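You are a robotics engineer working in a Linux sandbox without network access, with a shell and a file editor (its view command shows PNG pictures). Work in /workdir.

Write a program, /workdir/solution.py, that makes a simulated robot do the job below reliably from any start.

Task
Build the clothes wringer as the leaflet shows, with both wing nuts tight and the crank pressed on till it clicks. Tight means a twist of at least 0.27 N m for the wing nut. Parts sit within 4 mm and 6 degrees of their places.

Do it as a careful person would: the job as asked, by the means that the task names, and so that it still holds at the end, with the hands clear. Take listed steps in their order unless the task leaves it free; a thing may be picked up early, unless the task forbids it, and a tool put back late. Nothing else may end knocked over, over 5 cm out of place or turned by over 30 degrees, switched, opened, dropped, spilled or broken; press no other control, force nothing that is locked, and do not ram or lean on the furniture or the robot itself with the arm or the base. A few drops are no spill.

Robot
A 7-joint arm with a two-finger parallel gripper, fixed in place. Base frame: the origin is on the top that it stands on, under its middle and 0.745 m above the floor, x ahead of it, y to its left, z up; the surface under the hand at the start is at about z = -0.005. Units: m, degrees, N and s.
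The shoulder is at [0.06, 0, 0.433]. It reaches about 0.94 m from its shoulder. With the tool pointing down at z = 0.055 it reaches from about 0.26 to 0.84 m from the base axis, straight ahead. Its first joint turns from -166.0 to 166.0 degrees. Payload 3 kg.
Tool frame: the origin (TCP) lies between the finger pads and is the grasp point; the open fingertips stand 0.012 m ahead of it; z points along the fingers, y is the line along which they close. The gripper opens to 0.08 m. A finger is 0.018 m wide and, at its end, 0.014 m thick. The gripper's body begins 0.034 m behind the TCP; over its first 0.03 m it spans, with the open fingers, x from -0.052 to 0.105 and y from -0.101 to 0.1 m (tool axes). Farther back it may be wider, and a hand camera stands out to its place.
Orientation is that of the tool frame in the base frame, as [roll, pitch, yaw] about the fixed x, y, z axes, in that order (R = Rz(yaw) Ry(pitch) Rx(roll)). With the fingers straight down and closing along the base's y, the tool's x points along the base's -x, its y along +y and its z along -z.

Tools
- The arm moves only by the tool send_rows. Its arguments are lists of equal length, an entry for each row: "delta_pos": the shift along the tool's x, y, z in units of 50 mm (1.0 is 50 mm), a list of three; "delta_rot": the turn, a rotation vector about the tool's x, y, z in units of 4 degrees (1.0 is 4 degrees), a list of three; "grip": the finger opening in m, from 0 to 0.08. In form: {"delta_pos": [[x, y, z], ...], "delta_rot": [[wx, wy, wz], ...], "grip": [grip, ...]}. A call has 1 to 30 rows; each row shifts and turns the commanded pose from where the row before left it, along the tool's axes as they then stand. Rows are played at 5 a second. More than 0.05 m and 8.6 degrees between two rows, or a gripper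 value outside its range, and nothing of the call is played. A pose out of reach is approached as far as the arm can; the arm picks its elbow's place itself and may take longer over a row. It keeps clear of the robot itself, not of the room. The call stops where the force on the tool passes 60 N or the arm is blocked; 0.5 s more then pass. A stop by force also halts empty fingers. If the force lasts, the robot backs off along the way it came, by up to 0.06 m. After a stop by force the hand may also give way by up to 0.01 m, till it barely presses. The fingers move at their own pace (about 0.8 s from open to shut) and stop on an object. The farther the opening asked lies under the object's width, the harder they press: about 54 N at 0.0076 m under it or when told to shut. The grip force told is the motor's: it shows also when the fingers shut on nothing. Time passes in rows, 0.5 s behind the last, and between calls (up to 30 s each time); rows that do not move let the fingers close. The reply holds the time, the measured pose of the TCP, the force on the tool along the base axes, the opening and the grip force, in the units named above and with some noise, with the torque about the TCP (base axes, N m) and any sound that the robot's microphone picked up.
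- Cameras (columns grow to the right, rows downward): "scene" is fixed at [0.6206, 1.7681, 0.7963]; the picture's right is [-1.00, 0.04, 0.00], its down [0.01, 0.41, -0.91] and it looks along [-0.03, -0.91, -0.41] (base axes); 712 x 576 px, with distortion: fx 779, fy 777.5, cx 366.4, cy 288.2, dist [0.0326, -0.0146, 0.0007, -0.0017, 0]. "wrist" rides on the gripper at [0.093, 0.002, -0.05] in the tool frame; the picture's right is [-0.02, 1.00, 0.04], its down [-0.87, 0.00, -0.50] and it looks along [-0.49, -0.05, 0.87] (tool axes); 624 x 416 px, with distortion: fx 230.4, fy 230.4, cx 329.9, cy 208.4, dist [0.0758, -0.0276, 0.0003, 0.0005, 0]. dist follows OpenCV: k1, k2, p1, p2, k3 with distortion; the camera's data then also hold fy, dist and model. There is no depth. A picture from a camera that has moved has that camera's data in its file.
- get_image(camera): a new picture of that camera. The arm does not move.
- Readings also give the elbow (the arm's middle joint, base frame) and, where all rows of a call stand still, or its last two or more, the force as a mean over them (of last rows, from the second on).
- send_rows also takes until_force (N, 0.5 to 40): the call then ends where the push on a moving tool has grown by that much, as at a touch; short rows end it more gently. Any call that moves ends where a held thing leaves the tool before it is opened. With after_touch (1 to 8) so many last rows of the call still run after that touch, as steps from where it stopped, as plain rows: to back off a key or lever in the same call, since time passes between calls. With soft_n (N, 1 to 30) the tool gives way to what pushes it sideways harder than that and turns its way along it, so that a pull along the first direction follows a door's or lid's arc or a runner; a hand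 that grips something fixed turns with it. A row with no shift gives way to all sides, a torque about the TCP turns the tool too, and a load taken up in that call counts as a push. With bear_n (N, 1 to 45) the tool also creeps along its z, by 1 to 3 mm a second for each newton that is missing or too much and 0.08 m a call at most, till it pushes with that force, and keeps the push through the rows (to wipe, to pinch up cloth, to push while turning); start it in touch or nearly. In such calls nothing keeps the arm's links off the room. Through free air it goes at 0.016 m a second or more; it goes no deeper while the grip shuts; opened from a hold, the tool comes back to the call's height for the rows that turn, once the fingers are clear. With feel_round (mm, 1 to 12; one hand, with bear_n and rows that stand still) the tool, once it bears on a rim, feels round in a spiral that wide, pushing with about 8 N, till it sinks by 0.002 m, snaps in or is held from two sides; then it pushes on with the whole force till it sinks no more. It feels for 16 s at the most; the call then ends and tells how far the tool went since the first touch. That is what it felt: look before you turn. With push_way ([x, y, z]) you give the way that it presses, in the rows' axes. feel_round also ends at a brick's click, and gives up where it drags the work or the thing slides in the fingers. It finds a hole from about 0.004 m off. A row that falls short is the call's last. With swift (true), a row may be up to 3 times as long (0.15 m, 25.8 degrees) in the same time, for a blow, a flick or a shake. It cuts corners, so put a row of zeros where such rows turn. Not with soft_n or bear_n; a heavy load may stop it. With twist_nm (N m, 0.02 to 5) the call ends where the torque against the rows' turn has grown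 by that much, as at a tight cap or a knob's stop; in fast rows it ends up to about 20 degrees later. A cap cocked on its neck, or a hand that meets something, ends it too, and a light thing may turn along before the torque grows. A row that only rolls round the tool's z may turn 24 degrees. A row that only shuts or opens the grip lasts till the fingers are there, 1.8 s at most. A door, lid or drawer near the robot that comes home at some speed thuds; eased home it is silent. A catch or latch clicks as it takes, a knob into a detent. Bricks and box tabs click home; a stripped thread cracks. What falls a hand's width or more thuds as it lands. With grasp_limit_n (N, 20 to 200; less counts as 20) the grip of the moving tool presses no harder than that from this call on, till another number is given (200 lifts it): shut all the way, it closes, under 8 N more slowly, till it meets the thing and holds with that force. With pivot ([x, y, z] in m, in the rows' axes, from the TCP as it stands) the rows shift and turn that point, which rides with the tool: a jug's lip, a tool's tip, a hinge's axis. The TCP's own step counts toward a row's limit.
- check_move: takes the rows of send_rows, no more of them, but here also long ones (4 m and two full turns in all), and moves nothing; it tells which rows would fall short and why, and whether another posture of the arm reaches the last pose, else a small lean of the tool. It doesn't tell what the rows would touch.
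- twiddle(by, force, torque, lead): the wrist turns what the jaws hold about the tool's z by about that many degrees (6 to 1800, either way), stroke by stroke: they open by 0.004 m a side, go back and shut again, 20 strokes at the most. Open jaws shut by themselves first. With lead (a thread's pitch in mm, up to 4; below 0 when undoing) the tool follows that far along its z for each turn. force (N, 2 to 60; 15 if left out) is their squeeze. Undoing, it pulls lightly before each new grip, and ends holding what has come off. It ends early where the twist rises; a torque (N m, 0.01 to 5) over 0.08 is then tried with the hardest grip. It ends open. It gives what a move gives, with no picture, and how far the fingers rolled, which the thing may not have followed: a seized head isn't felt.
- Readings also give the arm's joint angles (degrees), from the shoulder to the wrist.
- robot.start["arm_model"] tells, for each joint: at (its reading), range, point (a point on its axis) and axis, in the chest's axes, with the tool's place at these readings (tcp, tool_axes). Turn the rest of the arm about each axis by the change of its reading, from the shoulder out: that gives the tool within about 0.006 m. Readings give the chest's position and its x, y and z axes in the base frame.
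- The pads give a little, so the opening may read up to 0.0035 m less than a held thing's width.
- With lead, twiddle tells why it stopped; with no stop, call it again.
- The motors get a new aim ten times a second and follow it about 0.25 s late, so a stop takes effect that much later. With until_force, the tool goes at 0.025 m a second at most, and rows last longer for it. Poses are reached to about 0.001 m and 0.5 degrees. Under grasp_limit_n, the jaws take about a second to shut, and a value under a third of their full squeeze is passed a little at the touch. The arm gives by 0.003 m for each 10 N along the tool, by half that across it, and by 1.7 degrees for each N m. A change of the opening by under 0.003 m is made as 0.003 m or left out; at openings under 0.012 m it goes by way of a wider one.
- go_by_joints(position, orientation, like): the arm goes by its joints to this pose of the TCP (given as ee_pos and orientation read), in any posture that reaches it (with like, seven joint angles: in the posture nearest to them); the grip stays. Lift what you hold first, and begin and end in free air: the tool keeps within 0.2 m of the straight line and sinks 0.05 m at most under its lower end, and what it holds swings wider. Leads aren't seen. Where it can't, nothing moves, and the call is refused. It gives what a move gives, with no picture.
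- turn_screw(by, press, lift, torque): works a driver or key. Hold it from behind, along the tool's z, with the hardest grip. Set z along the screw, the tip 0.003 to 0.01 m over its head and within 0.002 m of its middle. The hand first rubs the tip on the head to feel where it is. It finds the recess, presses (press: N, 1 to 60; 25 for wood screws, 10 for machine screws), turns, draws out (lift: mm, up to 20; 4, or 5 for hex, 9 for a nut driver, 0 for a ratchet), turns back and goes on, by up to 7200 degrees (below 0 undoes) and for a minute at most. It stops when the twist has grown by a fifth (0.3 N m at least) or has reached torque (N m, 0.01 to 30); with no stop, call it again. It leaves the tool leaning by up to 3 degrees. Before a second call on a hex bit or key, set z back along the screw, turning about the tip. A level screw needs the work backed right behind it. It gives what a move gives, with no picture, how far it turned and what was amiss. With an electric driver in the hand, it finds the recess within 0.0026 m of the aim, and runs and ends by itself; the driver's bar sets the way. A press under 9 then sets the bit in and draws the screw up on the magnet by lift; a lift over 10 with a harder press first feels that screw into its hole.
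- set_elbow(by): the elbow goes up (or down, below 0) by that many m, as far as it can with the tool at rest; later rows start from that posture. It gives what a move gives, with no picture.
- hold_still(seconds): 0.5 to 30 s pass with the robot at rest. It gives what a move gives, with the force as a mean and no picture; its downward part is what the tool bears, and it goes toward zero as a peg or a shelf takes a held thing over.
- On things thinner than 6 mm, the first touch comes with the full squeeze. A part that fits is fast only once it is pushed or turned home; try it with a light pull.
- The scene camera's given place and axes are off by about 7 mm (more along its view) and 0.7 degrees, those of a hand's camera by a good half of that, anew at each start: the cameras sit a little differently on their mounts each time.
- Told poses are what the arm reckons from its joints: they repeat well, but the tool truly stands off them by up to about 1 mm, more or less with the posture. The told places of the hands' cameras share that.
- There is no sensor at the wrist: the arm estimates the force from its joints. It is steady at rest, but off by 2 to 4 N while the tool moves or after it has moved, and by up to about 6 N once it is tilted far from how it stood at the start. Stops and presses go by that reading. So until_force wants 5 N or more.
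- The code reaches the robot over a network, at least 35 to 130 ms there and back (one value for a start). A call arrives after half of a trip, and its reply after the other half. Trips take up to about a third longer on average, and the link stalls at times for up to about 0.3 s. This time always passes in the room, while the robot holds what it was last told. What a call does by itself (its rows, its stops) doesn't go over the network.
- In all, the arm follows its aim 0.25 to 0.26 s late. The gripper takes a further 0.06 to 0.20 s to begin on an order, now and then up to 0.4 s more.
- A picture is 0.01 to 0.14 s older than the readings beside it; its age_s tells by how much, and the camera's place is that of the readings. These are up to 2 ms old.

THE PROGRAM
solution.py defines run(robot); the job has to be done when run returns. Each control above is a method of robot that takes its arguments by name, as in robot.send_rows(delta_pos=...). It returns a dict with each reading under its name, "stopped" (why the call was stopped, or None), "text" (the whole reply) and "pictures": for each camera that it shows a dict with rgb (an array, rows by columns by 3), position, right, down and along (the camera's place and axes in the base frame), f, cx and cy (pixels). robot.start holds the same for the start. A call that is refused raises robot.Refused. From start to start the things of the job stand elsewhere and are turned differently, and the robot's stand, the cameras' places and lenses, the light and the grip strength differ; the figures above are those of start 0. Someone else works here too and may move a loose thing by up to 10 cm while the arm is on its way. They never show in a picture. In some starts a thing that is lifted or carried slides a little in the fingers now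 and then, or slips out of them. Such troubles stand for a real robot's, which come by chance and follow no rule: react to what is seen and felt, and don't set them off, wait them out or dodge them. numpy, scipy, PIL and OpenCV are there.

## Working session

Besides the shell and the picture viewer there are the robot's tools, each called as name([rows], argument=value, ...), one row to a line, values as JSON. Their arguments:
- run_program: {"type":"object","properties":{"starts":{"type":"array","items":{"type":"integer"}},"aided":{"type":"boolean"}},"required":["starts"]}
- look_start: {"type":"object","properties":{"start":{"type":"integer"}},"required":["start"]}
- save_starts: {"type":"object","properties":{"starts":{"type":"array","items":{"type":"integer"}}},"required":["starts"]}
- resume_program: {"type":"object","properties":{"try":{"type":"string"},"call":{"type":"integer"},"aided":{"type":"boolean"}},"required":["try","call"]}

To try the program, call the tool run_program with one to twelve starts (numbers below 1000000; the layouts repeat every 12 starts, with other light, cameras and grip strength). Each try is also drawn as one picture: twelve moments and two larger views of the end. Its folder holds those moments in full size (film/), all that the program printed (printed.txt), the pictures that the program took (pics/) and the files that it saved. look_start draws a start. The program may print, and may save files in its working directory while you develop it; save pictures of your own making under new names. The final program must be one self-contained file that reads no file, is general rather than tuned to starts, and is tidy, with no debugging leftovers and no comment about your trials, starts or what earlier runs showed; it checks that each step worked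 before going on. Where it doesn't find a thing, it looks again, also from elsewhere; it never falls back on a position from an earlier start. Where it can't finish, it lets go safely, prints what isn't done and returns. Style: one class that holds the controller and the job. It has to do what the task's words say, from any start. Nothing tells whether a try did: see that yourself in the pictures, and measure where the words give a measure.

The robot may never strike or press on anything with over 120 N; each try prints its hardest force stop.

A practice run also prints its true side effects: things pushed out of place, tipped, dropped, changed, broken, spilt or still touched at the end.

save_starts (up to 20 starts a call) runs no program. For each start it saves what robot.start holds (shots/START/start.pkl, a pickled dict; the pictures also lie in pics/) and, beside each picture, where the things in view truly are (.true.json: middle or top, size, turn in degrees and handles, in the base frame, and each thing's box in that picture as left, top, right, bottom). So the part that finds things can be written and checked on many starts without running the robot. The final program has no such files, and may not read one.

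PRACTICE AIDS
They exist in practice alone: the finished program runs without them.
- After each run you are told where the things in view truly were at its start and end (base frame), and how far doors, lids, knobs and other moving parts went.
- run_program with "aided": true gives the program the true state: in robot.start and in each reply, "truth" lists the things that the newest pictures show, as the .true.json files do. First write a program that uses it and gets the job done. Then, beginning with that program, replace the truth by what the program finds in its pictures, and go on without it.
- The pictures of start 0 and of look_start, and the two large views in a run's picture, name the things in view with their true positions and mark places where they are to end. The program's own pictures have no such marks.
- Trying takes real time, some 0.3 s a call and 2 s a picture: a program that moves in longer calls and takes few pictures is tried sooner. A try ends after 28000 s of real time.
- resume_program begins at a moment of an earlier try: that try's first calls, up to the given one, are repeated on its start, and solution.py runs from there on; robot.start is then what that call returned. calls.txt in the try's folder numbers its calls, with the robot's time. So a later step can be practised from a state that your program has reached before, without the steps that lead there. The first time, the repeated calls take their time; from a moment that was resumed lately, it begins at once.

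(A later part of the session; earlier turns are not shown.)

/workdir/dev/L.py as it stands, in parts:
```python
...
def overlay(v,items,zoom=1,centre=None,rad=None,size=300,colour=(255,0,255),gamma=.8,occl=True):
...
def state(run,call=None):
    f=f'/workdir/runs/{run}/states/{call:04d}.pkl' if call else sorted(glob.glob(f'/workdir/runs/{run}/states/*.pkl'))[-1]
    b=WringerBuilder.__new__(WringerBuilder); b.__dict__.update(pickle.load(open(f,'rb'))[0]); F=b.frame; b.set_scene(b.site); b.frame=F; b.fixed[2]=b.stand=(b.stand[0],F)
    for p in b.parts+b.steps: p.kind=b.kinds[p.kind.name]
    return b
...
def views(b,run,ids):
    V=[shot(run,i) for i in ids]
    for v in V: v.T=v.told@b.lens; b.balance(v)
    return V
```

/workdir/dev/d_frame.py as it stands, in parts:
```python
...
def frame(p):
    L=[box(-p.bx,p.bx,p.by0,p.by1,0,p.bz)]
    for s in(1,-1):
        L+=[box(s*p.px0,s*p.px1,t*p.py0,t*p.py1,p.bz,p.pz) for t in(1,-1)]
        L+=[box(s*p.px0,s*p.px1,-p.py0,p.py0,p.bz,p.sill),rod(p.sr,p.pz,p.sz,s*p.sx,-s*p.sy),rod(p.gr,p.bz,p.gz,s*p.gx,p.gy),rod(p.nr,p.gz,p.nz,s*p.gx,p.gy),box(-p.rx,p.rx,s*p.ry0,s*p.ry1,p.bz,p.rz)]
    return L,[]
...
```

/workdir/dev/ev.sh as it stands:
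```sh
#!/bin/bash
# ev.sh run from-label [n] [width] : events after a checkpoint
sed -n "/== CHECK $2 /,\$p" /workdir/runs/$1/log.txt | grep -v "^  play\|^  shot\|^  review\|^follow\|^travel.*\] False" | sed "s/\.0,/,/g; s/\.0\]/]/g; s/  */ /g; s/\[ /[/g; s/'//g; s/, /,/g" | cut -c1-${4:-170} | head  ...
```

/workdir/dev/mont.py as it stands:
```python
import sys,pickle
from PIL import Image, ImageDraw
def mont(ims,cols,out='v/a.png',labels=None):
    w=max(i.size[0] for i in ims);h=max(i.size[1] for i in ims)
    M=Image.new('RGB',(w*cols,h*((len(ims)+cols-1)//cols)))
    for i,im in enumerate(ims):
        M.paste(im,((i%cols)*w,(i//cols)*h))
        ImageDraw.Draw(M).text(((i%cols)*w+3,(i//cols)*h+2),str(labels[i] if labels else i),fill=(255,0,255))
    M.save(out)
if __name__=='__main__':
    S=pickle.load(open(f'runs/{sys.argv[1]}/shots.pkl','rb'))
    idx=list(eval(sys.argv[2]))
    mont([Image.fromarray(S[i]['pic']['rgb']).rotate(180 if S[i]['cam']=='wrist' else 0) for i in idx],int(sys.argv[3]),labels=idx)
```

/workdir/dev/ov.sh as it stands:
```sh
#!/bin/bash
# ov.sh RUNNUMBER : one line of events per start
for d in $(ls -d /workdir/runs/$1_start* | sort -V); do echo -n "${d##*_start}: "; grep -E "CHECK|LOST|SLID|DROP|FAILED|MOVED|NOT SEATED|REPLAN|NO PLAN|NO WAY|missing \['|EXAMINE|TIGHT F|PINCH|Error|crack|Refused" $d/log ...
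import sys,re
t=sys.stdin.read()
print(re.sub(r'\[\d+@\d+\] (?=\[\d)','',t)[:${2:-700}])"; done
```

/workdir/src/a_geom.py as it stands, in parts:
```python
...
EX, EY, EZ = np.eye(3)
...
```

run_program(starts=[0,1,3,4,6,7,8,10,11,14], aided=true)

```text
start 0: the program ran to its end; ended at 1069 s after 561 calls; force stops 0; side effects: none; picture: runs/024_start0/film.png
truly, at the start (base frame, m): drip pan middle [0.707, 0.144, 0.015], turned 120.0 degrees; drive roller middle [0.678, -0.04, 0.027], turned -55.0 degrees; top roller middle [0.73, -0.097, 0.027], turned -55.0 degrees; top bar middle [0.868, -0.185, 0.017], turned 44.0 degrees; feed shelf middle [0.58, 0.323, 0.016], turned -60.0 degrees; bearing fork middle [0.291, 0.291, 0.035], turned -57.0 degrees; pressure block middle [0.3, 0.207, 0.011], turned 29.0 degrees; coil spring middle [0.249, 0.446, 0.005], turned 77.0 degrees; cloth guide middle [0.535, 0.442, 0.016], turned 93.0 degrees; steel washer middle [0.375, 0.459, 0.014], turned -73.0 degrees; bearing fork middle [0.237, 0.334, 0.035], turned -123.0 degrees; pressure block middle [0.353, 0.33, 0.017], turned 44.0 degrees; coil spring middle [0.303, 0.425, 0.015], turned -110.0 degrees; cloth guide middle [0.415, 0.338, 0.016], turned 105.0 degrees; steel washer middle [0.439, 0.496, 0.014], turned -51.0 degrees; wringer crank middle [0.538, 0.262, 0.014], turned -54.0 degrees
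truly, at the end (base frame, m): drip pan middle [0.519, 0.088, 0.026], turned -55.0 degrees; drive roller middle [0.514, 0.096, 0.064], turned 35.0 degrees; top roller middle [0.518, 0.088, 0.101], turned 35.0 degrees; top bar middle [0.52, 0.088, 0.158], turned 125.0 degrees; feed shelf middle [0.58, 0.323, 0.016], turned -60.0 degrees; bearing fork middle [0.459, 0.173, 0.077], turned 125.0 degrees; pressure block middle [0.578, 0.004, 0.12], turned -55.0 degrees; coil spring middle [0.46, 0.174, 0.133], turned 42.0 degrees; cloth guide middle [0.535, 0.442, 0.016], turned 93.0 degrees; steel washer middle [0.56, -0.008, 0.157], turned -163.0 degrees; bearing fork middle [0.578, 0.004, 0.077], turned 125.0 degrees; pressure block middle [0.459, 0.174, 0.12], turned -54.0 degrees; cloth guide middle [0.415, 0.338, 0.016], turned 105.0 degrees; steel washer middle [0.477, 0.186, 0.157], turned 38.0 degrees; wringer crank middle [0.538, 0.262, 0.014], turned -54.0 degrees; wing nut middle [0.679, 0.176, 0.012], turned 155.0 degrees
FAILED 13 nut

start 1: the program ran to its end; ended at 1332 s after 701 calls; force stops 0; side effects: none; picture: runs/024_start1/film.png
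truly, at the start (base frame, m): drip pan middle [0.791, 0.096, 0.017], turned 123.0 degrees; drive roller middle [0.809, -0.142, 0.029], turned -49.0 degrees; top roller middle [0.753, -0.093, 0.029], turned -49.0 degrees; top bar middle [0.884, -0.198, 0.028], turned -148.0 degrees; feed shelf middle [0.609, 0.25, 0.019], turned -68.0 degrees; bearing fork middle [0.351, 0.233, 0.036], turned -90.0 degrees; pressure block middle [0.437, 0.164, 0.019], turned 44.0 degrees; coil spring middle [0.346, 0.379, 0.008], turned 106.0 degrees; cloth guide middle [0.483, 0.279, 0.018], turned 167.0 degrees; steel washer middle [0.41, 0.352, 0.016], turned 131.0 degrees; bearing fork middle [0.57, 0.385, 0.027], turned 77.0 degrees; pressure block middle [0.46, 0.231, 0.019], turned 0.0 degrees; coil spring middle [0.326, 0.418, 0.008], turned 64.0 degrees; cloth guide middle [0.636, 0.316, 0.007], turned 118.0 degrees; steel washer middle [0.461, 0.401, 0.016], turned -35.0 degrees; wringer crank middle [0.566, 0.184, 0.016], turned 18.0 degrees
truly, at the end (base frame, m): drip pan middle [0.586, 0.013, 0.028], turned -49.0 degrees; drive roller middle [0.581, 0.018, 0.064], turned 41.0 degrees; top roller middle [0.586, 0.011, 0.101], turned -139.0 degrees; top bar middle [0.585, 0.013, 0.156], turned -49.0 degrees; feed shelf middle [0.624, 0.046, 0.074], turned -49.0 degrees; bearing fork middle [0.652, -0.062, 0.077], turned -49.0 degrees; pressure block middle [0.651, -0.062, 0.119], turned 132.0 degrees; cloth guide middle [0.581, 0.095, 0.089], turned 170.0 degrees; steel washer middle [0.636, -0.075, 0.155], turned 34.0 degrees; bearing fork middle [0.519, 0.088, 0.077], turned -49.0 degrees; pressure block middle [0.519, 0.088, 0.119], turned -48.0 degrees; coil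 spring middle [0.519, 0.088, 0.131], turned 45.0 degrees; cloth guide middle [0.666, -0.002, 0.089], turned -11.0 degrees; steel washer middle [0.534, 0.102, 0.155], turned 52.0 degrees; wringer crank middle [0.488, 0.124, 0.047], turned 41.0 degrees; wing nut middle [0.636, -0.075, 0.166], turned 94.0 degrees

start 3: the program ran to its end; ended at 490 s after 257 calls; force stops 0; side effects: none; picture: runs/024_start3/film.png
truly, at the start (base frame, m): drip pan middle [0.624, 0.22, 0.011], turned -44.0 degrees; drive roller middle [0.71, -0.005, 0.024], turned 137.0 degrees; top roller middle [0.647, 0.04, 0.024], turned 137.0 degrees; top bar middle [0.868, -0.046, 0.015], turned -125.0 degrees; feed shelf middle [0.469, 0.383, 0.013], turned -32.0 degrees; bearing fork middle [0.328, 0.325, 0.031], turned 83.0 degrees; pressure block middle [0.227, 0.255, 0.013], turned 176.0 degrees; coil spring middle [0.179, 0.47, 0.001], turned -172.0 degrees; cloth guide middle [0.151, 0.297, 0.012], turned -6.0 degrees; steel washer middle [0.24, 0.461, 0.01], turned -51.0 degrees; bearing fork middle [0.303, 0.265, 0.031], turned -58.0 degrees; pressure block middle [0.368, 0.376, 0.013], turned 48.0 degrees; coil spring middle [0.131, 0.454, 0.001], turned 1.0 degrees; cloth guide middle [0.166, 0.341, 0.012], turned 123.0 degrees; steel washer middle [0.296, 0.52, 0.01], turned -59.0 degrees; wringer crank middle [0.464, 0.293, 0.01], turned 54.0 degrees
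truly, at the end (base frame, m): drip pan middle [0.461, 0.132, 0.023], turned -42.0 degrees; drive roller middle [0.455, 0.139, 0.06], turned 47.0 degrees; top roller middle [0.462, 0.132, 0.098], turned 47.0 degrees; top bar middle [0.868, -0.046, 0.015], turned -125.0 degrees; feed shelf middle [0.469, 0.383, 0.013], turned -32.0 degrees; bearing fork middle [0.385, 0.203, 0.074], turned -43.0 degrees; pressure block middle [0.227, 0.255, 0.013], turned 176.0 degrees; coil spring middle [0.179, 0.47, 0.001], turned -172.0 degrees; cloth guide middle [0.151, 0.297, 0.012], turned -6.0 degrees; steel washer middle [0.24, 0.461, 0.01], turned -51.0 degrees; bearing fork middle [0.539, 0.062, 0.074], turned 137.0 degrees; pressure block middle [0.385, 0.203, 0.117], turned -43.0 degrees; coil spring middle [0.131, 0.454, 0.001], turned 1.0 degrees; cloth guide middle [0.166, 0.341, 0.012], turned 123.0 degrees; steel washer middle [0.296, 0.52, 0.01], turned -59.0 degrees; wringer crank middle [0.464, 0.293, 0.01], turned 54.0 degrees
FAILED 6 block

start 4: the program ran to its end; ended at 1426 s after 778 calls; force stops 0; side effects: none; picture: runs/024_start4/film.png
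truly, at the start (base frame, m): drip pan middle [0.624, 0.358, 0.011], turned -34.0 degrees; drive roller middle [0.744, 0.156, 0.024], turned -35.0 degrees; top roller middle [0.673, 0.193, 0.024], turned -35.0 degrees; top bar middle [0.866, 0.081, 0.017], turned 63.0 degrees; feed shelf middle [0.424, 0.504, 0.013], turned 148.0 degrees; bearing fork middle [0.19, 0.342, 0.032], turned -45.0 degrees; pressure block middle [0.314, 0.453, 0.013], turned 85.0 degrees; coil spring middle [0.126, 0.531, 0.001], turned 87.0 degrees; cloth guide middle [0.328, 0.509, 0.012], turned 125.0 degrees; steel washer middle [0.203, 0.573, 0.01], turned 146.0 degrees; bearing fork middle [0.201, 0.417, 0.032], turned 38.0 degrees; pressure block middle [0.374, 0.608, 0.013], turned -74.0 degrees; coil spring middle [0.174, 0.527, 0.011], turned -114.0 degrees; cloth guide middle [0.241, 0.392, 0.012], turned 71.0 degrees; steel washer middle [0.249, 0.642, 0.01], turned 143.0 degrees; wringer crank middle [0.388, 0.459, 0.034], turned 145.0 degrees
truly, at the end (base frame, m): drip pan middle [0.471, 0.263, 0.023], turned -35.0 degrees; drive roller middle [0.463, 0.268, 0.062], turned 55.0 degrees; top roller middle [0.472, 0.262, 0.101], turned 55.0 degrees; top bar middle [0.471, 0.263, 0.16], turned 145.0 degrees; feed shelf middle [0.403, 0.474, 0.018], turned 138.0 degrees; bearing fork middle [0.559, 0.2, 0.076], turned -35.0 degrees; pressure block middle [0.559, 0.2, 0.12], turned -35.0 degrees; coil spring middle [0.383, 0.324, 0.134], turned -12.0 degrees; cloth guide middle [0.328, 0.509, 0.012], turned 125.0 degrees; steel washer middle [0.546, 0.183, 0.159], turned 63.0 degrees; bearing fork middle [0.384, 0.323, 0.076], turned 145.0 degrees; pressure block middle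 [0.383, 0.323, 0.12], turned 145.0 degrees; cloth guide middle [0.241, 0.392, 0.012], turned 71.0 degrees; steel washer middle [0.396, 0.342, 0.159], turned 54.0 degrees; wringer crank middle [0.388, 0.459, 0.034], turned 146.0 degrees; wing nut middle [0.547, 0.182, 0.171], turned -85.0 degrees
FAILED 14 shelf

start 6: the program ran to its end; ended at 1396 s after 726 calls; force stops 0; side effects: none; picture: runs/024_start6/film.png
truly, at the start (base frame, m): drip pan middle [0.614, 0.277, 0.019], turned -30.0 degrees; drive roller middle [0.741, 0.07, 0.032], turned -33.0 degrees; top roller middle [0.671, 0.105, 0.032], turned -33.0 degrees; top bar middle [0.821, -0.039, 0.029], turned -105.0 degrees; feed shelf middle [0.421, 0.393, 0.021], turned -32.0 degrees; bearing fork middle [0.272, 0.286, 0.039], turned 98.0 degrees; pressure block middle [0.331, 0.556, 0.016], turned -180.0 degrees; coil spring middle [0.127, 0.451, 0.009], turned 1.0 degrees; cloth guide middle [0.205, 0.344, 0.02], turned 125.0 degrees; steel washer middle [0.203, 0.466, 0.018], turned -11.0 degrees; bearing fork middle [0.3, 0.332, 0.039], turned 71.0 degrees; pressure block middle [0.204, 0.238, 0.021], turned -110.0 degrees; coil spring middle [0.067, 0.343, 0.009], turned 157.0 degrees; cloth guide middle [0.29, 0.478, 0.02], turned 31.0 degrees; steel washer middle [0.241, 0.529, 0.018], turned 147.0 degrees; wringer crank middle [0.18, 0.546, 0.013], turned -172.0 degrees
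truly, at the end (base frame, m): drip pan middle [0.47, 0.167, 0.031], turned -34.0 degrees; drive roller middle [0.463, 0.172, 0.069], turned 57.0 degrees; top roller middle [0.47, 0.165, 0.107], turned 57.0 degrees; top bar middle [0.47, 0.166, 0.166], turned -33.0 degrees; feed shelf middle [0.499, 0.211, 0.079], turned -33.0 degrees; bearing fork middle [0.559, 0.108, 0.082], turned 147.0 degrees; pressure block middle [0.382, 0.224, 0.126], turned 147.0 degrees; coil spring middle [0.382, 0.225, 0.14], turned -29.0 degrees; cloth guide middle [0.557, 0.174, 0.095], turned 99.0 degrees; steel washer middle [0.546, 0.091, 0.164], turned -100.0 degrees; bearing fork middle [0.382, 0.224, 0.082], turned 147.0 degrees; pressure block middle [0.558, 0.108, 0.126], turned 147.0 degrees; cloth guide middle [0.443, 0.25, 0.095], turned 31.0 degrees; steel washer middle [0.394, 0.243, 0.164], turned 72.0 degrees; wringer crank middle [0.34, 0.254, 0.05], turned 57.0 degrees; wing nut middle [0.394, 0.243, 0.176], turned 100.0 degrees

start 7: the program ran to its end; ended at 654 s after 347 calls; force stops 0; side effects: none; picture: runs/024_start7/film.png
truly, at the start (base frame, m): drip pan middle [0.501, -0.464, 0.017], turned -94.0 degrees; drive roller middle [0.365, -0.639, 0.029], turned 81.0 degrees; top roller middle [0.368, -0.564, 0.029], turned 81.0 degrees; top bar middle [0.279, -0.807, 0.018], turned 40.0 degrees; feed shelf middle [0.526, -0.255, 0.019], turned -98.0 degrees; bearing fork middle [0.244, -0.093, 0.01], turned -73.0 degrees; pressure block middle [0.438, -0.126, 0.019], turned 131.0 degrees; coil spring middle [0.399, 0.035, 0.008], turned -90.0 degrees; cloth guide middle [0.295, -0.139, 0.018], turned 64.0 degrees; steel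 washer middle [0.491, -0.02, 0.016], turned -113.0 degrees; bearing fork middle [0.33, -0.135, 0.037], turned 111.0 degrees; pressure block middle [0.43, -0.051, 0.019], turned -6.0 degrees; coil spring middle [0.479, 0.057, 0.008], turned -19.0 degrees; cloth guide middle [0.373, 0.013, 0.018], turned -91.0 degrees; steel washer middle [0.562, -0.031, 0.016], turned 75.0 degrees; wringer crank middle [0.605, -0.246, 0.012], turned 83.0 degrees
truly, at the end (base frame, m): drip pan middle [0.343, -0.367, 0.028], turned 81.0 degrees; drive roller middle [0.345, -0.358, 0.065], turned -9.0 degrees; top roller middle [0.344, -0.367, 0.101], turned -9.0 degrees; top bar middle [0.279, -0.807, 0.018], turned 40.0 degrees; feed shelf middle [0.526, -0.255, 0.019], turned -98.0 degrees; bearing fork middle [0.328, -0.467, 0.077], turned -99.0 degrees; pressure block middle [0.36, -0.269, 0.119], turned 80.0 degrees; coil spring middle [0.327, -0.466, 0.132], turned -105.0 degrees; cloth guide middle [0.295, -0.139, 0.018], turned 64.0 degrees; steel washer middle [0.491, -0.02, 0.016], turned -113.0 degrees; bearing fork middle [0.36, -0.27, 0.077], turned 81.0 degrees; pressure block middle [0.327, -0.466, 0.119], turned 81.0 degrees; coil spring middle [0.36, -0.269, 0.132], turned -43.0 degrees; cloth guide middle [0.373, 0.013, 0.018], turned -91.0 degrees; steel washer middle [0.562, -0.031, 0.016], turned 75.0 degrees; wringer crank middle [0.605, -0.246, 0.012], turned 83.0 degrees
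FAILED 9 bar

start 8: the program ran to its end; ended at 769 s after 430 calls; force stops 2, the hardest at 60 N; side effects: none; picture: runs/024_start8/film.png
truly, at the start (base frame, m): drip pan middle [0.71, 0.178, 0.014], turned 134.0 degrees; drive roller middle [0.755, -0.067, 0.026], turned 130.0 degrees; top roller middle [0.699, -0.015, 0.026], turned 130.0 degrees; top bar middle [0.901, -0.091, 0.022], turned 25.0 degrees; feed shelf middle [0.587, 0.323, 0.015], turned 129.0 degrees; bearing fork middle [0.284, 0.328, 0.033], turned -8.0 degrees; pressure block middle [0.322, 0.22, 0.015], turned -176.0 degrees; coil spring middle [0.327, 0.418, 0.014], turned -29.0 degrees; cloth guide middle [0.567, 0.42, 0.005], turned 69.0 degrees; steel washer middle [0.364, 0.445, 0.012], turned 130.0 degrees; bearing fork middle [0.383, 0.259, 0.033], turned 106.0 degrees; pressure block middle [0.444, 0.339, 0.015], turned 156.0 degrees; coil spring middle [0.266, 0.469, 0.004], turned 166.0 degrees; cloth guide middle [0.432, 0.444, 0.015], turned -35.0 degrees; steel washer middle [0.417, 0.493, 0.012], turned -40.0 degrees; wringer crank middle [0.506, 0.298, 0.035], turned 130.0 degrees
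truly, at the end (base frame, m): drip pan middle [0.531, 0.098, 0.025], turned 129.0 degrees; drive roller middle [0.527, 0.106, 0.061], turned 40.0 degrees; top roller middle [0.532, 0.098, 0.098], turned -140.0 degrees; top bar middle [0.532, 0.098, 0.154], turned 130.0 degrees; feed shelf middle [0.587, 0.323, 0.015], turned 129.0 degrees; bearing fork middle [0.468, 0.175, 0.074], turned 130.0 degrees; pressure block middle [0.598, 0.02, 0.116], turned 130.0 degrees; coil spring middle [0.598, 0.02, 0.129], turned -41.0 degrees; cloth guide middle [0.567, 0.42, 0.005], turned 69.0 degrees; steel washer middle [0.364, 0.445, 0.012], turned 130.0 degrees; bearing fork middle [0.598, 0.02, 0.074], turned -50.0 degrees; pressure block middle [0.467, 0.175, 0.116], turned 130.0 degrees; coil spring middle [0.467, 0.175, 0.129], turned 147.0 degrees; cloth guide middle [0.432, 0.444, 0.015], turned -35.0 degrees; steel washer middle [0.417, 0.494, 0.012], turned -40.0 degrees; wringer crank middle [0.506, 0.298, 0.035], turned 130.0 degrees
    return [self.picture() for T in stances if self.travel(T)]
            ~~~~~~~~~~~~^^
  File "solution.py", line 892, in picture
    picture = self.robot.get_image(camera="wrist")["pictures"]["wrist"]
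              ~~~~~~~~~~~~~~~~~~~~^^^^^^^^^^^^^^^^
  File "solution.py", line 1795, in call
    if self.calls - _LAST[0] > _LAST[1]: _LAST[0] = 10**9; raise RuntimeError('step cap')
                                                           ^^^^^^^^^^^^^^^^^^^^^^^^^^^^^^
RuntimeError: step cap

start 10: the program ran to its end; ended at 1401 s after 745 calls; force stops 0; side effects: none; picture: runs/024_start10/film.png
truly, at the start (base frame, m): drip pan middle [0.685, 0.152, 0.014], turned -45.0 degrees; drive roller middle [0.748, -0.071, 0.026], turned -47.0 degrees; top roller middle [0.69, -0.021, 0.026], turned -47.0 degrees; top bar middle [0.834, -0.202, 0.019], turned 167.0 degrees; feed shelf middle [0.54, 0.324, 0.015], turned -47.0 degrees; bearing fork middle [0.465, 0.44, 0.033], turned 76.0 degrees; pressure block middle [0.37, 0.404, 0.015], turned -70.0 degrees; coil spring middle [0.148, 0.377, 0.004], turned 17.0 degrees; cloth guide middle [0.423, 0.387, 0.014], turned 53.0 degrees; steel washer middle [0.324, 0.424, 0.012], turned -56.0 degrees; bearing fork middle [0.211, 0.285, 0.033], turned -50.0 degrees; pressure block middle [0.317, 0.301, 0.015], turned -151.0 degrees; coil spring middle [0.243, 0.468, 0.004], turned -148.0 degrees; cloth guide middle [0.402, 0.321, 0.014], turned 97.0 degrees; steel washer middle [0.38, 0.473, 0.012], turned 153.0 degrees; wringer crank middle [0.487, 0.253, 0.012], turned 60.0 degrees
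truly, at the end (base frame, m): drip pan middle [0.517, 0.083, 0.025], turned -48.0 degrees; drive roller middle [0.512, 0.089, 0.062], turned 43.0 degrees; top roller middle [0.517, 0.082, 0.099], turned -137.0 degrees; top bar middle [0.516, 0.084, 0.155], turned -48.0 degrees; feed shelf middle [0.555, 0.118, 0.072], turned -47.0 degrees; bearing fork middle [0.447, 0.158, 0.075], turned -47.0 degrees; pressure block middle [0.447, 0.158, 0.117], turned 133.0 degrees; coil spring middle [0.585, 0.008, 0.13], turned -18.0 degrees; cloth guide middle [0.599, 0.069, 0.087], turned 43.0 degrees; steel washer middle [0.57, -0.006, 0.154], turned -123.0 degrees; bearing fork middle [0.586, 0.008, 0.075], turned -47.0 degrees; pressure block middle [0.585, 0.008, 0.117], turned 133.0 degrees; coil spring middle [0.447, 0.158, 0.13], turned -173.0 degrees; cloth guide middle [0.51, 0.167, 0.087], turned 103.0 degrees; steel washer middle [0.463, 0.172, 0.154], turned -119.0 degrees; wringer crank middle [0.415, 0.194, 0.044], turned -137.0 degrees

start 11: the program ran to its end; ended at 578 s after 314 calls; force stops 0; side effects: none; picture: runs/024_start11/film.png
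truly, at the start (base frame, m): drip pan middle [0.691, 0.351, 0.017], turned -18.0 degrees; drive roller middle [0.796, 0.12, 0.029], turned -35.0 degrees; top roller middle [0.728, 0.155, 0.029], turned -35.0 degrees; top bar middle [0.887, 0.004, 0.022], turned -134.0 degrees; feed shelf middle [0.504, 0.447, 0.019], turned -40.0 degrees; bearing fork middle [0.322, 0.477, 0.037], turned 162.0 degrees; pressure block middle [0.201, 0.309, 0.013], turned -88.0 degrees; coil spring middle [0.223, 0.502, 0.008], turned 11.0 degrees; cloth guide middle [0.337, 0.313, 0.018], turned 137.0 degrees; steel washer middle [0.285, 0.513, 0.016], turned 156.0 degrees; bearing fork middle [0.358, 0.402, 0.037], turned -73.0 degrees; pressure block middle [0.45, 0.576, 0.01], turned -88.0 degrees; coil spring middle [0.187, 0.523, 0.008], turned -81.0 degrees; cloth guide middle [0.388, 0.449, 0.018], turned 70.0 degrees; steel washer middle [0.324, 0.578, 0.016], turned 151.0 degrees; wringer crank middle [0.556, 0.485, 0.014], turned -28.0 degrees
truly, at the end (base frame, m): drip pan middle [0.538, 0.219, 0.028], turned -35.0 degrees; drive roller middle [0.529, 0.225, 0.065], turned 55.0 degrees; top roller middle [0.537, 0.22, 0.102], turned 55.0 degrees; top bar middle [0.887, 0.004, 0.022], turned -133.0 degrees; feed shelf middle [0.504, 0.447, 0.019], turned -40.0 degrees; bearing fork middle [0.454, 0.278, 0.078], turned -35.0 degrees; pressure block middle [0.62, 0.161, 0.12], turned -35.0 degrees; coil spring middle [0.621, 0.161, 0.134], turned -39.0 degrees; cloth guide middle [0.337, 0.313, 0.018], turned 137.0 degrees; steel washer middle [0.285, 0.513, 0.016], turned 156.0 degrees; bearing fork middle [0.621, 0.161, 0.078], turned -35.0 degrees; pressure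 block middle [0.454, 0.278, 0.12], turned 146.0 degrees; coil spring middle [0.454, 0.278, 0.134], turned -74.0 degrees; cloth guide middle [0.388, 0.449, 0.018], turned 70.0 degrees; steel washer middle [0.324, 0.578, 0.016], turned 151.0 degrees; wringer crank middle [0.556, 0.485, 0.014], turned -28.0 degrees
FAILED 9 bar

start 14: the program ran to its end; ended at 967 s after 488 calls; force stops 0; side effects: none; picture: runs/024_start14/film.png
truly, at the start (base frame, m): drip pan middle [0.697, 0.041, 0.012], turned -57.0 degrees; drive roller middle [0.723, -0.204, 0.024], turned -57.0 degrees; top roller middle [0.673, -0.144, 0.024], turned -57.0 degrees; top bar middle [0.782, -0.35, 0.012], turned 33.0 degrees; feed shelf middle [0.583, 0.218, 0.013], turned -57.0 degrees; bearing fork middle [0.453, 0.283, 0.032], turned 17.0 degrees; pressure block middle [0.392, 0.217, 0.014], turned 90.0 degrees; coil spring middle [0.342, 0.333, 0.012], turned -67.0 degrees; cloth guide middle [0.44, 0.184, 0.013], turned -38.0 degrees; steel washer middle [0.383, 0.368, 0.01], turned -39.0 degrees; bearing fork middle [0.22, 0.208, 0.003], turned 84.0 degrees; pressure block middle [0.308, 0.199, 0.014], turned 63.0 degrees; coil spring middle [0.283, 0.316, 0.012], turned -168.0 degrees; cloth guide middle [0.532, 0.359, 0.013], turned -2.0 degrees; steel washer middle [0.45, 0.412, 0.01], turned 147.0 degrees; wringer crank middle [0.633, 0.269, 0.006], turned 115.0 degrees
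truly, at the end (base frame, m): drip pan middle [0.516, -0.009, 0.023], turned -57.0 degrees; drive roller middle [0.511, 0.0, 0.061], turned 33.0 degrees; top roller middle [0.517, -0.008, 0.099], turned -147.0 degrees; top bar middle [0.516, -0.008, 0.157], turned 123.0 degrees; feed shelf middle [0.583, 0.218, 0.013], turned -57.0 degrees; coil spring middle [0.574, -0.096, 0.131], turned -78.0 degrees; steel washer middle [0.477, 0.091, 0.155], turned -72.0 degrees; bearing fork middle [0.574, -0.096, 0.074], turned -57.0 degrees; pressure block middle [0.573, -0.096, 0.117], turned 123.0 degrees; coil spring middle [0.461, 0.08, 0.131], turned 162.0 degrees; cloth guide middle [0.532, 0.359, 0.013], turned -2.0 degrees; steel washer middle [0.45, 0.412, 0.01], turned 147.0 degrees; wringer crank middle [0.633, 0.269, 0.006], turned 115.0 degrees; wing nut middle [0.516, 0.319, 0.008], turned -127.0 degrees; grey work board middle [0.569, 0.026, 0.006], turned 123.0 degrees; wringer frame middle [0.529, -0.001, 0.086], turned 123.0 degrees
            ^^^^^^^^^^^^^^^^^^^^^^^^^^^^^^^^^^^^^^^^^^^^^^^^^^^^^^^^^^^^^^^^^^^^^^^^^^^^
                                   grip=[float(self.grip)] * len(rows), **options))
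                                   ^^^^^^^^^^^^^^^^^^^^^^^^^^^^^^^^^^^^^^^^^^^^^^^
  File "solution.py", line 1795, in call
    if self.calls - _LAST[0] > _LAST[1]: _LAST[0] = 10**9; raise RuntimeError('step cap')
                                                           ^^^^^^^^^^^^^^^^^^^^^^^^^^^^^^
RuntimeError: step cap
```

```bash
cd /workdir && bash dev/ov.sh 024 && grep -h "CHECK 18" runs/024_start{1,6,10}/log.txt
```

```text
0: [3@88] RFFT [9@213] SLID RTTF SLID [13@421] EXAMINE nut 3 0.56 pinch-nut LOST nut NO PLAN nut NO PLAN nut NO PLAN nut NO PLAN nut [18@560] 
1: [1@48] LOST bar [9@203] LOST bar [15@564] LOST guide [17@615] EXAMINE crank 3 0.67 EXAMINE crank 3 0.69 [18@700] 
3: [6@148] LOST block NO PLAN block NO PLAN block NO PLAN block NO PLAN block [18@256] 
4: [3@90] SLID RTTT [7@167] LOST washer [8@196] DROP-spring LOST washer [9@231] DROP-bar SLID RTTF [10@290] LOST washer [11@320] EXAMINE washer 3 0.0 LOST washer NO PLAN washer [14@653] DROP-shelf NO PLAN shelf NO PLAN shelf NO PLAN shelf NO PLAN shelf [18@777] 
6: [9@223] DROP-bar SLID RTTF SLID RTTF [13@461] EXAMINE nut 0 0.0 pinch-nut EXAMINE nut 0 0.0 pinch-nut [15@621] SLID RTTT [18@725] 
7: [2@70] EXAMINE fork 0 0.0 pinch-fork [5@185] LOST block [9@268] EXAMINE bar 0 0.0 NO PLAN bar LOST bar EXAMINE bar 0 0.0 NO PLAN bar LOST bar EXAMINE bar 0 0.0 NO PLAN bar LOST bar EXAMINE bar 0 0.0 NO PLAN bar [18@346] 
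8: [0@29] RTFF [10@279] LOST washer LOST washer LOST washer LOST washer LOST washer LOST washer LOST washer LOST washer     if self.calls - _LAST[0] > _LAST[1]: _LAST[0] = 10**9; raise RuntimeError('step cap') RuntimeError: step cap 
10: [0@29] DROP-pan [3@108] RFFT SLID [11@260] DROP-washer [13@439] EXAMINE nut 0 0.0 pinch-nut [17@622] SLID RTTT RTFF [18@744] 
11: [0@29] LOST pan [6@157] EXAMINE block 0 0.0 pinch-block [8@211] TF [9@237] EXAMINE bar 0 0.0 NO PLAN bar LOST bar EXAMINE bar 0 0.0 NO PLAN bar LOST bar EXAMINE bar 0 0.0 NO PLAN bar LOST bar EXAMINE bar 0 0.0 NO PLAN bar [18@313] 
14: [2@69] EXAMINE fork 0 0.0 pinch-fork [9@242] SLID RTTF [10@283] LOST washer LOST washer LOST washer LOST washer [11@337] EXAMINE washer 3 -0.03 LOST washer NO PLAN washer LOST washer LOST washer LOST washer LOST washer LOST washer LOST washer LOST washer LOST washer LOST washer     if self.calls - _LAST[0] > _LAST[1]: _LAST[0] = 10**9; raise RuntimeError('step cap') RuntimeError: step cap 
== CHECK 18 call 700 real 2226 cpu 104 sim 1327.2
== CHECK 18 call 725 real 2489 cpu 96 sim 1389.6
== CHECK 18 call 744 real 2473 cpu 102 sim 1396.3
```

```bash
cd /workdir && grep -n "60 N\|passed\|blocked" runs/024_start*/log.txt | cut -c1-330; grep -h "^missing" runs/024_start*/log.txt | tr '\n' ' '; echo; for k in 8 14 4; do echo "-- $k"; bash dev/ev.sh 024_start$k 10 400 200 | sed '/CHECK 12/,$d' | grep "^plan\|^inspect\|SEEK\|CHECK" | sed 's/np.float64//g; s/array//g; s/ moves.*cost/ /; s/ > l.*//; s/moved .*TRUE/TRUE/; s/washer//' | head -14; done
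```

```text
runs/024_start8/log.txt:95:  play 6 {'until_force': 7} at [-16.5   1.2  28.7] err [-0.4 -0.5  4.3] 0.37 [-1.9, -0.4, -0.7] open 0.0525 q [-8.0, 44.0, 13.0, 128.0, -12.0, 14.0, 64.0] stopped in row 5: the force on the tool passed its limit at 60 N (the readings are from after the stop); the commanded pose is now the measured one
runs/024_start8/log.txt:161:  play 6 {'until_force': 7} at [-31.6   1.1  27.6] err [-1.1  0.3  1.4] 0.31 [-1.8, -1.0, -1.7] open 0.0521 q [10.0, 43.0, -1.0, 129.0, 4.0, 8.0, 55.0] stopped in row 6: the force on the tool passed its limit at 60 N (the readings are from after the stop); the commanded pose is now the measured one
missing [] missing [] missing [] missing [] missing [] missing [] missing [] missing [] missing [] missing [] 
-- 8
== CHECK 10 call 279 real 881 cpu 72 sim 495.9
plan   6.3 at [378.1 -165.4 7.1] up [-0. 0. 1.] l0 h269
inspect  merit 0.41 (0.68,0.14,0.27) TRUE[-0.7 -0.4 0.8] tilt 0
SEEK  4 [((0.71),([378.2,-165.5,7. ])),((0.26),([297.4,-50.5,7.5]))]
plan   6.5 at [378.2 -165.5 7. ] up [0. 0. 1.] l0 h274
inspect  merit 0.47 (0.67,0.17,0.26) TRUE[-0.9 -0.6 0.9] tilt 0
SEEK  4 [((0.26),([140. ,-157.5,14.3])),((0.19),([212.8,-178.1,3.1])),((0.11),([284.4,-28.6,-2. ]))]
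plan   6.4 at [378. -165.6 7.1] up [0. 0. 1.] l0 h94
inspect  merit 0.36 (0.73,0.09,0.18) TRUE[-0.9 -0.7 0.8] tilt 0
SEEK  4 [((0.72),([378. ,-165.3,7. ])),((0.2),([299.4,-51.8,10.2])),((0.17),([215.2,-193.1,0.9]))]
plan   6.4 at [378. -165.3 7. ] up [0. 0. 1.] l0 h267
inspect  merit 0.41 (0.69,0.14,0.26) TRUE[-0.8 -0. 0.9] tilt 0
SEEK  4 [((0.35),([370.2,-90.6,-2.1]))]
SEEK  13 [((0.76),([378.2,-165.5,7.1])),((0.75),([378.2,-165.5,7.1])),((0.75),([374.9,-93.8,7.1]))]
-- 14
== CHECK 10 call 283 real 916 cpu 74 sim 563.4
plan   6.8 at [388.5 -92. 7.4] up [-0. -0. 1.] l8 h95
inspect  merit 0.49 (0.71,0.16,0.17) TRUE[0.2 -0.5 0.9] tilt 0
SEEK  4 [((0.76),([389.3,-172. ,7.2])),((0.1),([198.2,-193.7,-10.2])),((0.04),([251.7,-189.4,-10.2]))]
plan   6.7 at [389.3 -172. 7.2] up [0. -0. 1.] l0 h268
inspect  merit 0.4 (0.63,0.14,0.14) TRUE[0. 0.6 0.9] tilt 0
SEEK  4 [((0.79),([388.4,-92. ,7.2])),((0.73),([124.9,-57.1,-4.9])),((0.12),([231.8,-188.4,6.1]))]
plan   6.7 at [388.4 -92. 7.2] up [0. 0. 1.] l8 h269
inspect  merit 0.44 (0.67,0.15,0.2) TRUE[-0.2 0.4 1. ] tilt 0
SEEK  4 [((0.77),([388.4,-92. ,7.2])),((0.76),([388.4,-92. ,7.2])),((0.38),([384.7,-170.3,-3.9]))]
plan   6.7 at [388.4 -92. 7.2] up [-0. 0. 1.] l8 h94
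inspect  merit 0.5 (0.72,0.16,0.17) TRUE[0.1 -0.7 0.9] tilt 0
== CHECK 11 call 337 real 1030 cpu 87 sim 661.7
SEEK  4 [((0.05),([234.3,-182.4,-9.4]))]
-- 4
== CHECK 10 call 290 real 886 cpu 79 sim 563.6
plan   6.2 at [400.4 -184. 7.7] up [-0. 0. 1.] l0 h269
inspect  merit 0.53 (0.65,0.2,0.18) TRUE[-0. -0.4 0. ] tilt 0
SEEK  4 [((0.89),([173.9,-53.1,18.1])),((0.73),([194.8,-58.7,30.1])),((0.36),([210.4,-198.6,7.6]))]
plan   6.2 at [399.9 -184.2 7.6] up [0. -0. 1.] l0 h269
inspect  merit 0.56 (0.65,0.22,0.2) TRUE[-0. -0. -0.1] tilt 0
== CHECK 11 call 320 real 954 cpu 85 sim 617.7
SEEK  4 [((0.73),([399.2,-101.5,7.7])),((0.72),([399.2,-101.5,7.7])),((0.43),([393.4,-100. ,1.1]))]
plan   6.2 at [399.2 -101.5 7.7] up [0. 0. 1.] l0 h264
inspect  merit 0.49 (0.65,0.18,0.18) TRUE[-0. -0.7 0. ] tilt 0
```

```bash
cd /workdir && bash dev/ev.sh 024_start8 0 60 150 | sed '/CHECK 1 /,$d' | grep -v "^hold" ; sed -n '92,98p' runs/024_start8/log.txt | cut -c1-170; for k in 0 1 3 4 6 7 10 11 14; do bash dev/ev.sh 024_start$k 0 60 150 | sed '/CHECK 1 /,$d' | grep "^plan\|^left" | sed 's/.*> l/l/; s/TRUE.*//' | tr '\n' ' '; grep -m1 "^frame" runs/024_start$k/log.txt | cut -d']' -f2 | cut -c1-7; done
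```

```text
== CHECK 0 call 29 real 232 cpu 49 sim 40.8
plan pan moves 1 cost 6.2 at [-51.4 -188. -0.8] up [-0. -0. 1.] l8 h185 > l8 h180 drop 0 w53 G[16.3 0. 16.7] 
inspect pan merit 0.91 (0.71,0.92,0.13) moved [0.7 -0.7 -0.3] 0.9 TRUE[-1. -0.3 -0.5] tilt 0
took pan width 52.6 52.5 [0.5 -0.2 -0.7] 28.1
left 2.6 of 3.9 [0. 0. 0.] TRUE[-1.7 -0.4 -0. ] tilt 0
left 2.7 of 3.9 [-0.8 -0.9 -0. ] TRUE[-1. 0.3 0.1] tilt 0
left 2.7 of 3.9 [0.4 -1.1 -0. ] TRUE[-0.9 -0.4 0.1] tilt 0
left 2.6 of 3.9 [1.2 -0.2 -0. ] TRUE[-0.6 -0.2 -0. ] tilt 1
left 2.7 of 3.9 [0.8 0.9 0. ] TRUE[-1. -0.4 0.1] tilt 1
left 2.9 of 3.9 [-0.4 1.1 0. ] TRUE[-1.4 0.1 0.3] tilt 1
left 2.6 of 3.9 [-1.2 0.2 0. ] TRUE[-1.4 -0. 0.1] tilt 1
REPLAN True False False
left 0.8 of 0.0 [0. 0. 0.] TRUE[-1. 0.5 0.3] tilt 1
plan pan moves 1 cost 6.5 at [-52.4 -188. -1.1] up [0. 0. 1.] l0 h185 > l0 h180 drop 0 w53 G[31.4 0. 16.8] 
inspect pan merit 0.9 (0.72,1,0.3) moved [0.5 0.7 -0.1] 0.1 TRUE[-0.9 0.2 -0.6] tilt 0
took pan width 52.6 52.1 [0.1 -0.1 0.3] 27.3
left 0.5 of 3.9 [0. 0. 0.] TRUE[-1.8 0.1 -0.1] tilt 0
seen pan 1 [0.7,0.53,0.53] [-0.1 1.1 -0.4] 0.4 merit 0.49 seat TRUE[-1.8 -1. -0.6] tilt 0
hold pan 0.3 [-0.   0.1 -0. ] [-0.3  0.  -0.2] 0.64 [0.65, 0.65, 0.65, 0.64, 0.64, 0.42] TRUE[-0.7  0.1 -0.1] tilt 1 TRUE[-0.7  0.1 -0.1] tilt 1
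  play 3  at [-14.9   0.5  29.5] err [-0.9  0.   0.2] 0.53 [-1.7, -1.0, -0.8] open 0.0525 q [-8.0, 44.0, 14.0, 128.0, -12.0, 13.0, 64.0] 
  play 2  at [-15.9   0.5  33.3] err [-0.6  0.2  0.6] 0.38 [-1.6, -0.2, -1.3] open 0.0525 q [-8.0, 43.0, 13.0, 128.0, -12.0, 14.0, 64.0] 
  play 6 {'until_force': 7} at [-16.5   1.2  28.7] err [-0.4 -0.5  4.3] 0.37 [-1.9, -0.4, -0.7] open 0.0525 q [-8.0, 44.0, 13.0, 128.0, -12.0, 14.0, 64.0] stopped in row 
  play 3 {'until_force': 9} at [-16.6   1.2  28.7] err [ 0.2 -0.8  3.7] 0.13 [-3.2, -0.9, -0.6] open 0.0525 q [-8.0, 44.0, 13.0, 128.0, -12.0, 14.0, 64.0] stopped in row 
left 2.7 of 3.9 [0.8 0.9 0. ] TRUE[-1.  -0.4  0.1] tilt 1
  shot 22 call 67 real 359 cpu 52 sim 123.0
l0 h180 drop 0 w54 G[32.1 0. 17. ]  left 0.4 of 4.0 [0. 0. 0.]   1.0018
l0 h180 drop 0 w52 G[31. 0. 16.6]  left 0.9 of 3.9 [0. 0. 0.]   0.969 
l0 h180 drop 0 w54 G[32.3 0. 17.1]  left 1.0 of 4.0 [0. 0. 0.]   1.0097
l0 h180 drop 0 w56 G[33.3 0. 17.5]  left 0.9 of 4.2 [0. 0. 0.]   1.0421
l8 h180 drop 0 w55 G[25.1 0. 17.3]  left 1.2 of 4.1 [0. 0. 0.]   1.0224
l0 h180 drop 0 w52 G[31. 0. 16.6]  left 0.5 of 3.9 [0. 0. 0.]   0.9678
l8 h180 drop 0 w53 G[24.3 0. 16.8]  l8 h180 drop 0 w53 G[24.3 0. 16.8]  left 2.0 of 4.0 [0. 0. 0.]   0.989 
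l0 h180 drop 0 w53 G[31.6 0. 16.8]  l0 h180 drop 0 w53 G[31.6 0. 16.8]  left 1.0 of 3.9 [0. 0. 0.]   0.9861
l8 h180 drop 0 w54 G[16.7 0. 17.1]  left 1.9 of 4.0 [0. 0. 0.]   1.0104
```

```bash
cd /workdir && sed -n '158,164p' runs/024_start8/log.txt | cut -c1-150;  sed -n '60,70p' runs/024_start8/log.txt | grep play | sed 's/q \[.*\] stopped/stopped/' | cut -c1-200; cat > /tmp/t.py <<'EOF'
import sys; sys.path.insert(0,'/workdir/dev')
from L import *
run='024_start8'; b=state(run,29)
V=views(b,run,[1,5,22]); c=b.frame[:3,3]+EZ*.012
mont([overlay(V[0],[],centre=c,rad=.11,size=400),overlay(V[1],[],centre=c,rad=.11,size=400),overlay(V[2],[],zoom=.8)],3)
EOF
python /tmp/t.py
```

```text
hold pan 1.4 [-0.9  0.2 -0.5] [-0.1 -0.2  0.4] 0.43 [0.65, 0.66, 0.66, 0.64, 0.66, 0.65] TRUE[-1.2  0.4 -0.8] tilt 0 TRUE[-2.1  0.2 -0.3] tilt 0
  play 3  at [-31.1  -0.2  37.8] err [-0.5  1.   0.1] 0.16 [-1.9, 0.0, -0.1] open 0.0521 q [10.0, 41.0, -1.0, 130.0, 4.0, 8.0, 55.0] 
  play 2  at [-31.7  -0.1  33.8] err [-0.3  1.  -0.1] 0.33 [-2.2, -0.1, -1.2] open 0.0521 q [9.0, 42.0, -0.0, 130.0, 4.0, 9.0, 55.0] 
  play 6 {'until_force': 7} at [-31.6   1.1  27.6] err [-1.1  0.3  1.4] 0.31 [-1.8, -1.0, -1.7] open 0.0521 q [10.0, 43.0, -1.0, 129.0, 4.0, 8.0, 55.0
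left 0.5 of 3.9 [0. 0. 0.] TRUE[-1.8  0.1 -0.1] tilt 0
  shot 33 call 110 real 467 cpu 54 sim 191.2
hold pan 1.1 [-0.4  0.1 -0.6] [-0.1 -0.1  0.3] 0.44 [0.63, 0.64, 0.64, 0.62, 0.64, 0.65] TRUE[-1.7  0.3 -0.1] tilt 0 TRUE[-2.   0.2  0.5] tilt 0
  play 12  at [-15.9   0.3 198.1] err [-0.7  0.3 -0.8] 0.12 [-1.1, -0.7, -2.3] open 0.0525 q [-19.0, 18.0, 27.0, 136.0, -2.0, 32.0, 58.0] 
  play 30 {'until_force': 10} at [-16.3  -0.1  83.3] err [-0.5  0.5 -1.5] 0.12 [-2.0, -0.8, -0.8] open 0.0525 q [-11.0, 35.0, 17.0, 132.0, -10.0, 19.0, 63.0] 
  play 12 {'until_force': 10} at [-16.6   0.1  42.7] err [-0.6  0.2 -1.8] 0.21 [-2.4, -0.3, 0.0] open 0.0525 q [-10.0, 42.0, 15.0, 129.0, -13.0, 15.0, 64.0] 
  play 3  at [-16.7  -0.1  36.2] err [-0.5  0.2 -2.5] 0.33 [-2.0, -1.0, -1.0] open 0.0525 q [-9.0, 43.0, 14.0, 129.0, -13.0, 15.0, 64.0] 
  play 2  at [-16.3  -0.4  33.6] err [-0.5  0.7 -1.8] 0.45 [-2.1, -0.8, -0.3] open 0.0525 q [-9.0, 43.0, 14.0, 128.0, -13.0, 14.0, 64.0] 
  play 6 {'until_force': 7} at [-17.1  -0.3  28.6] err [0.  0.5 1.8] 0.27 [-3.1, -1.6, 1.7] open 0.0525 stopped in row 5: the force on the tool changed by as much as was asked; the commanded pose now 
  play 3 {'until_force': 9} at [-17.1  -0.2  28.6] err [ 0.4 -0.3  3.6] 0.22 [-3.7, -1.5, 1.9] open 0.0525 stopped in row 3: the force on the tool changed by as much as was asked; the commanded pose n
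```

View /workdir/v/a.png

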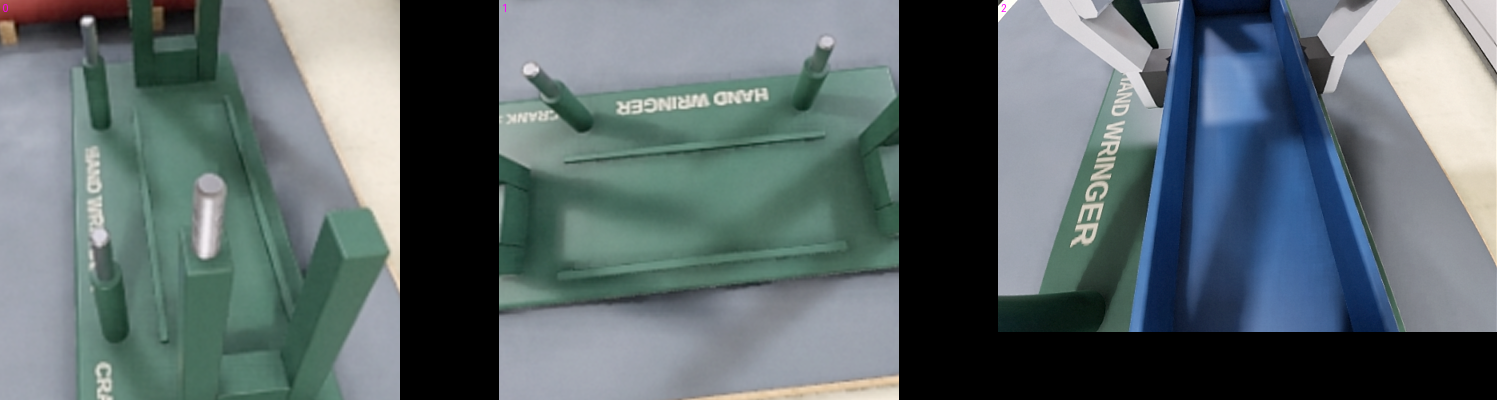

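```bash
cd /workdir && f() { bash dev/ev.sh $1 $2 400 200 | grep -v "^stroke\|^snug\|^left\|^hold" | sed 's/np.float64//g; s/array//g' | head -$3; }; f 024_start3 6 12; echo; f 024_start0 13 22; echo; f 024_start4 14 10; sed -n '/== CHECK 6 /,$p' runs/024_start3/log.txt | grep -m3 "  shot"; sed -n '/== CHECK 13 /,$p' runs/024_start0/log.txt | grep  "  shot\|LOST" | cut -d' ' -f1,4 | head -20 | tr '\n' ' '; echo; sed -n '/== CHECK 14 /,$p' runs/024_start4/log.txt | grep  "  shot\|DROP" | cut -d' ' -f1,4 | head -12 | tr '\n' ' '
```

```text
== CHECK 6 call 148 real 592 cpu 64 sim 302.2
plan block moves 1 cost 8.5 at [255.4 69.1 -0.1] up [0. -0. 1.] l24 h309 > l24 h270 drop 8 w24 G[0. -14.4 16.4] 
inspect block merit 0.4 (0.32,0.93,0.6) moved [0.4 0.4 -0.1] 0.5 TRUE[-0.2 0.2 -0.7] tilt 0
 wider 0.41
LOST block
SEEK block 0 []
SEEK block 13 [((0.19),([308.4,197.8,8.5])),((0.17),([211.4,-164.4,4.5])),((0.12),([6.2,28.6,11.4]))]
NO PLAN block
SEEK block 13 [((0.21),([135.7,-126. ,5. ])),((0.17),([-398.6,-207.1,7.1])),((0.11),([6. ,28.5,11.4]))]
NO PLAN block
SEEK block 13 [((0.21),([278.9,210.9,21.4])),((0.21),([135.6,-122.7,4.9])),((0.12),([110.1,21.6,0.9]))]
NO PLAN block

== CHECK 13 call 421 real 1570 cpu 85 sim 828.1
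EXAMINE nut 3 0.56
plan nut moves 1 cost 3.0 at [217.3 6.8 6.9] up [-0.3 -0.9 -0. ] l0 h205 > l0 h250 drop 0 w32 G[-4.9 -6.3 12. ] PINCH
inspect nut merit 0.63 (0.56,0.29,0.0) moved [0.2 -0. 0. ] 0.4 
 wider 0.63
took nut width 31.5 29.9 [0.4 0.8 -0.4] 53.5
plan nut moves 2 cost 21.1 at [-25.3 -171.4 6.9] up [0.3 0.9 -0. ] l20 h121 > l53 h342 drop 0 w37 G[2.5 8.4 13.5] 
inspect nut merit 0.31 (0.53,0.1,0.0) moved [0.5 0.8 0. ] 0.8 
 wider 0.31
LOST nut
SEEK nut 4 []
SEEK nut 13 []
NO PLAN nut
SEEK nut 13 []
NO PLAN nut
SEEK nut 13 [((0.14),([-85.8,43.3,7.6]))]
NO PLAN nut
SEEK nut 13 []
NO PLAN nut
== CHECK 18 call 560 real 1773 cpu 100 sim 1064.6

== CHECK 14 call 653 real 2319 cpu 97 sim 1225.5
plan shelf moves 1 cost 13.3 at [178.1 -171.2 7.9] up [0. -0. 1.] l15 h2 > l39 h357 drop 21 w37 G[-1.3 -2.3 13.5] 
inspect shelf merit 0.86 (0.71,0.6,0.01) moved [0.4 -0.1 -0.1] 1.1 TRUE[0.3 -0.2 -0. ] tilt 0
took shelf width 36.8 35.3 [0.1 0.3 0.5] 36.7
DROPPED shelf 0.0 0.0353
SEEK shelf 4 [((0.32),([179.7,-117.1,18.9])),((0.27),([152.6,-144.8,-17.2]))]
SEEK shelf 13 [((0.32),([154.3,-142.9,-4.9])),((0.22),([-322.9,-143.3,15.3])),((0.17),([-345.7,5.4,-14.4]))]
NO PLAN shelf
SEEK shelf 13 [((0.21),([-326.1,-149.9,7.5])),((0.19),([-407.5,4.9,-13.1]))]
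NO PLAN shelf
  shot 42 call 150 real 596 cpu 65 sim 305.9
  shot 43 call 152 real 598 cpu 65 sim 308.0
  shot 44 call 154 real 605 cpu 66 sim 314.8
 81  82  83  84  85  86  87 LOST  88  89  90  91  92  93  94  95  96  97  98  99 
 122 DROPPED 0.0353  123  124  125  126  127  128  129  130  131  132 
```

```bash
cd /workdir && cat > /tmp/t.py <<'EOF'
import sys; sys.path.insert(0,'/workdir/dev')
from L import *
ims=[];lab=[]
for run,ids,c,r in (('024_start3',[42,43,52,53,55],[.227,.255,.013],.06),('024_start0',[86,87,88,89,90],[.679,.176,.012],.05),('024_start4',[123,124,125,126,133],[.403,.474,.018],.12)):
    b=state(run)
    for v in views(b,run,ids): ims.append(overlay(v,[],centre=np.array(c),rad=r,size=250)); lab.append(v.id)
mont(ims,5,labels=lab)
EOF
python /tmp/t.py
```

```text
(no output)
```

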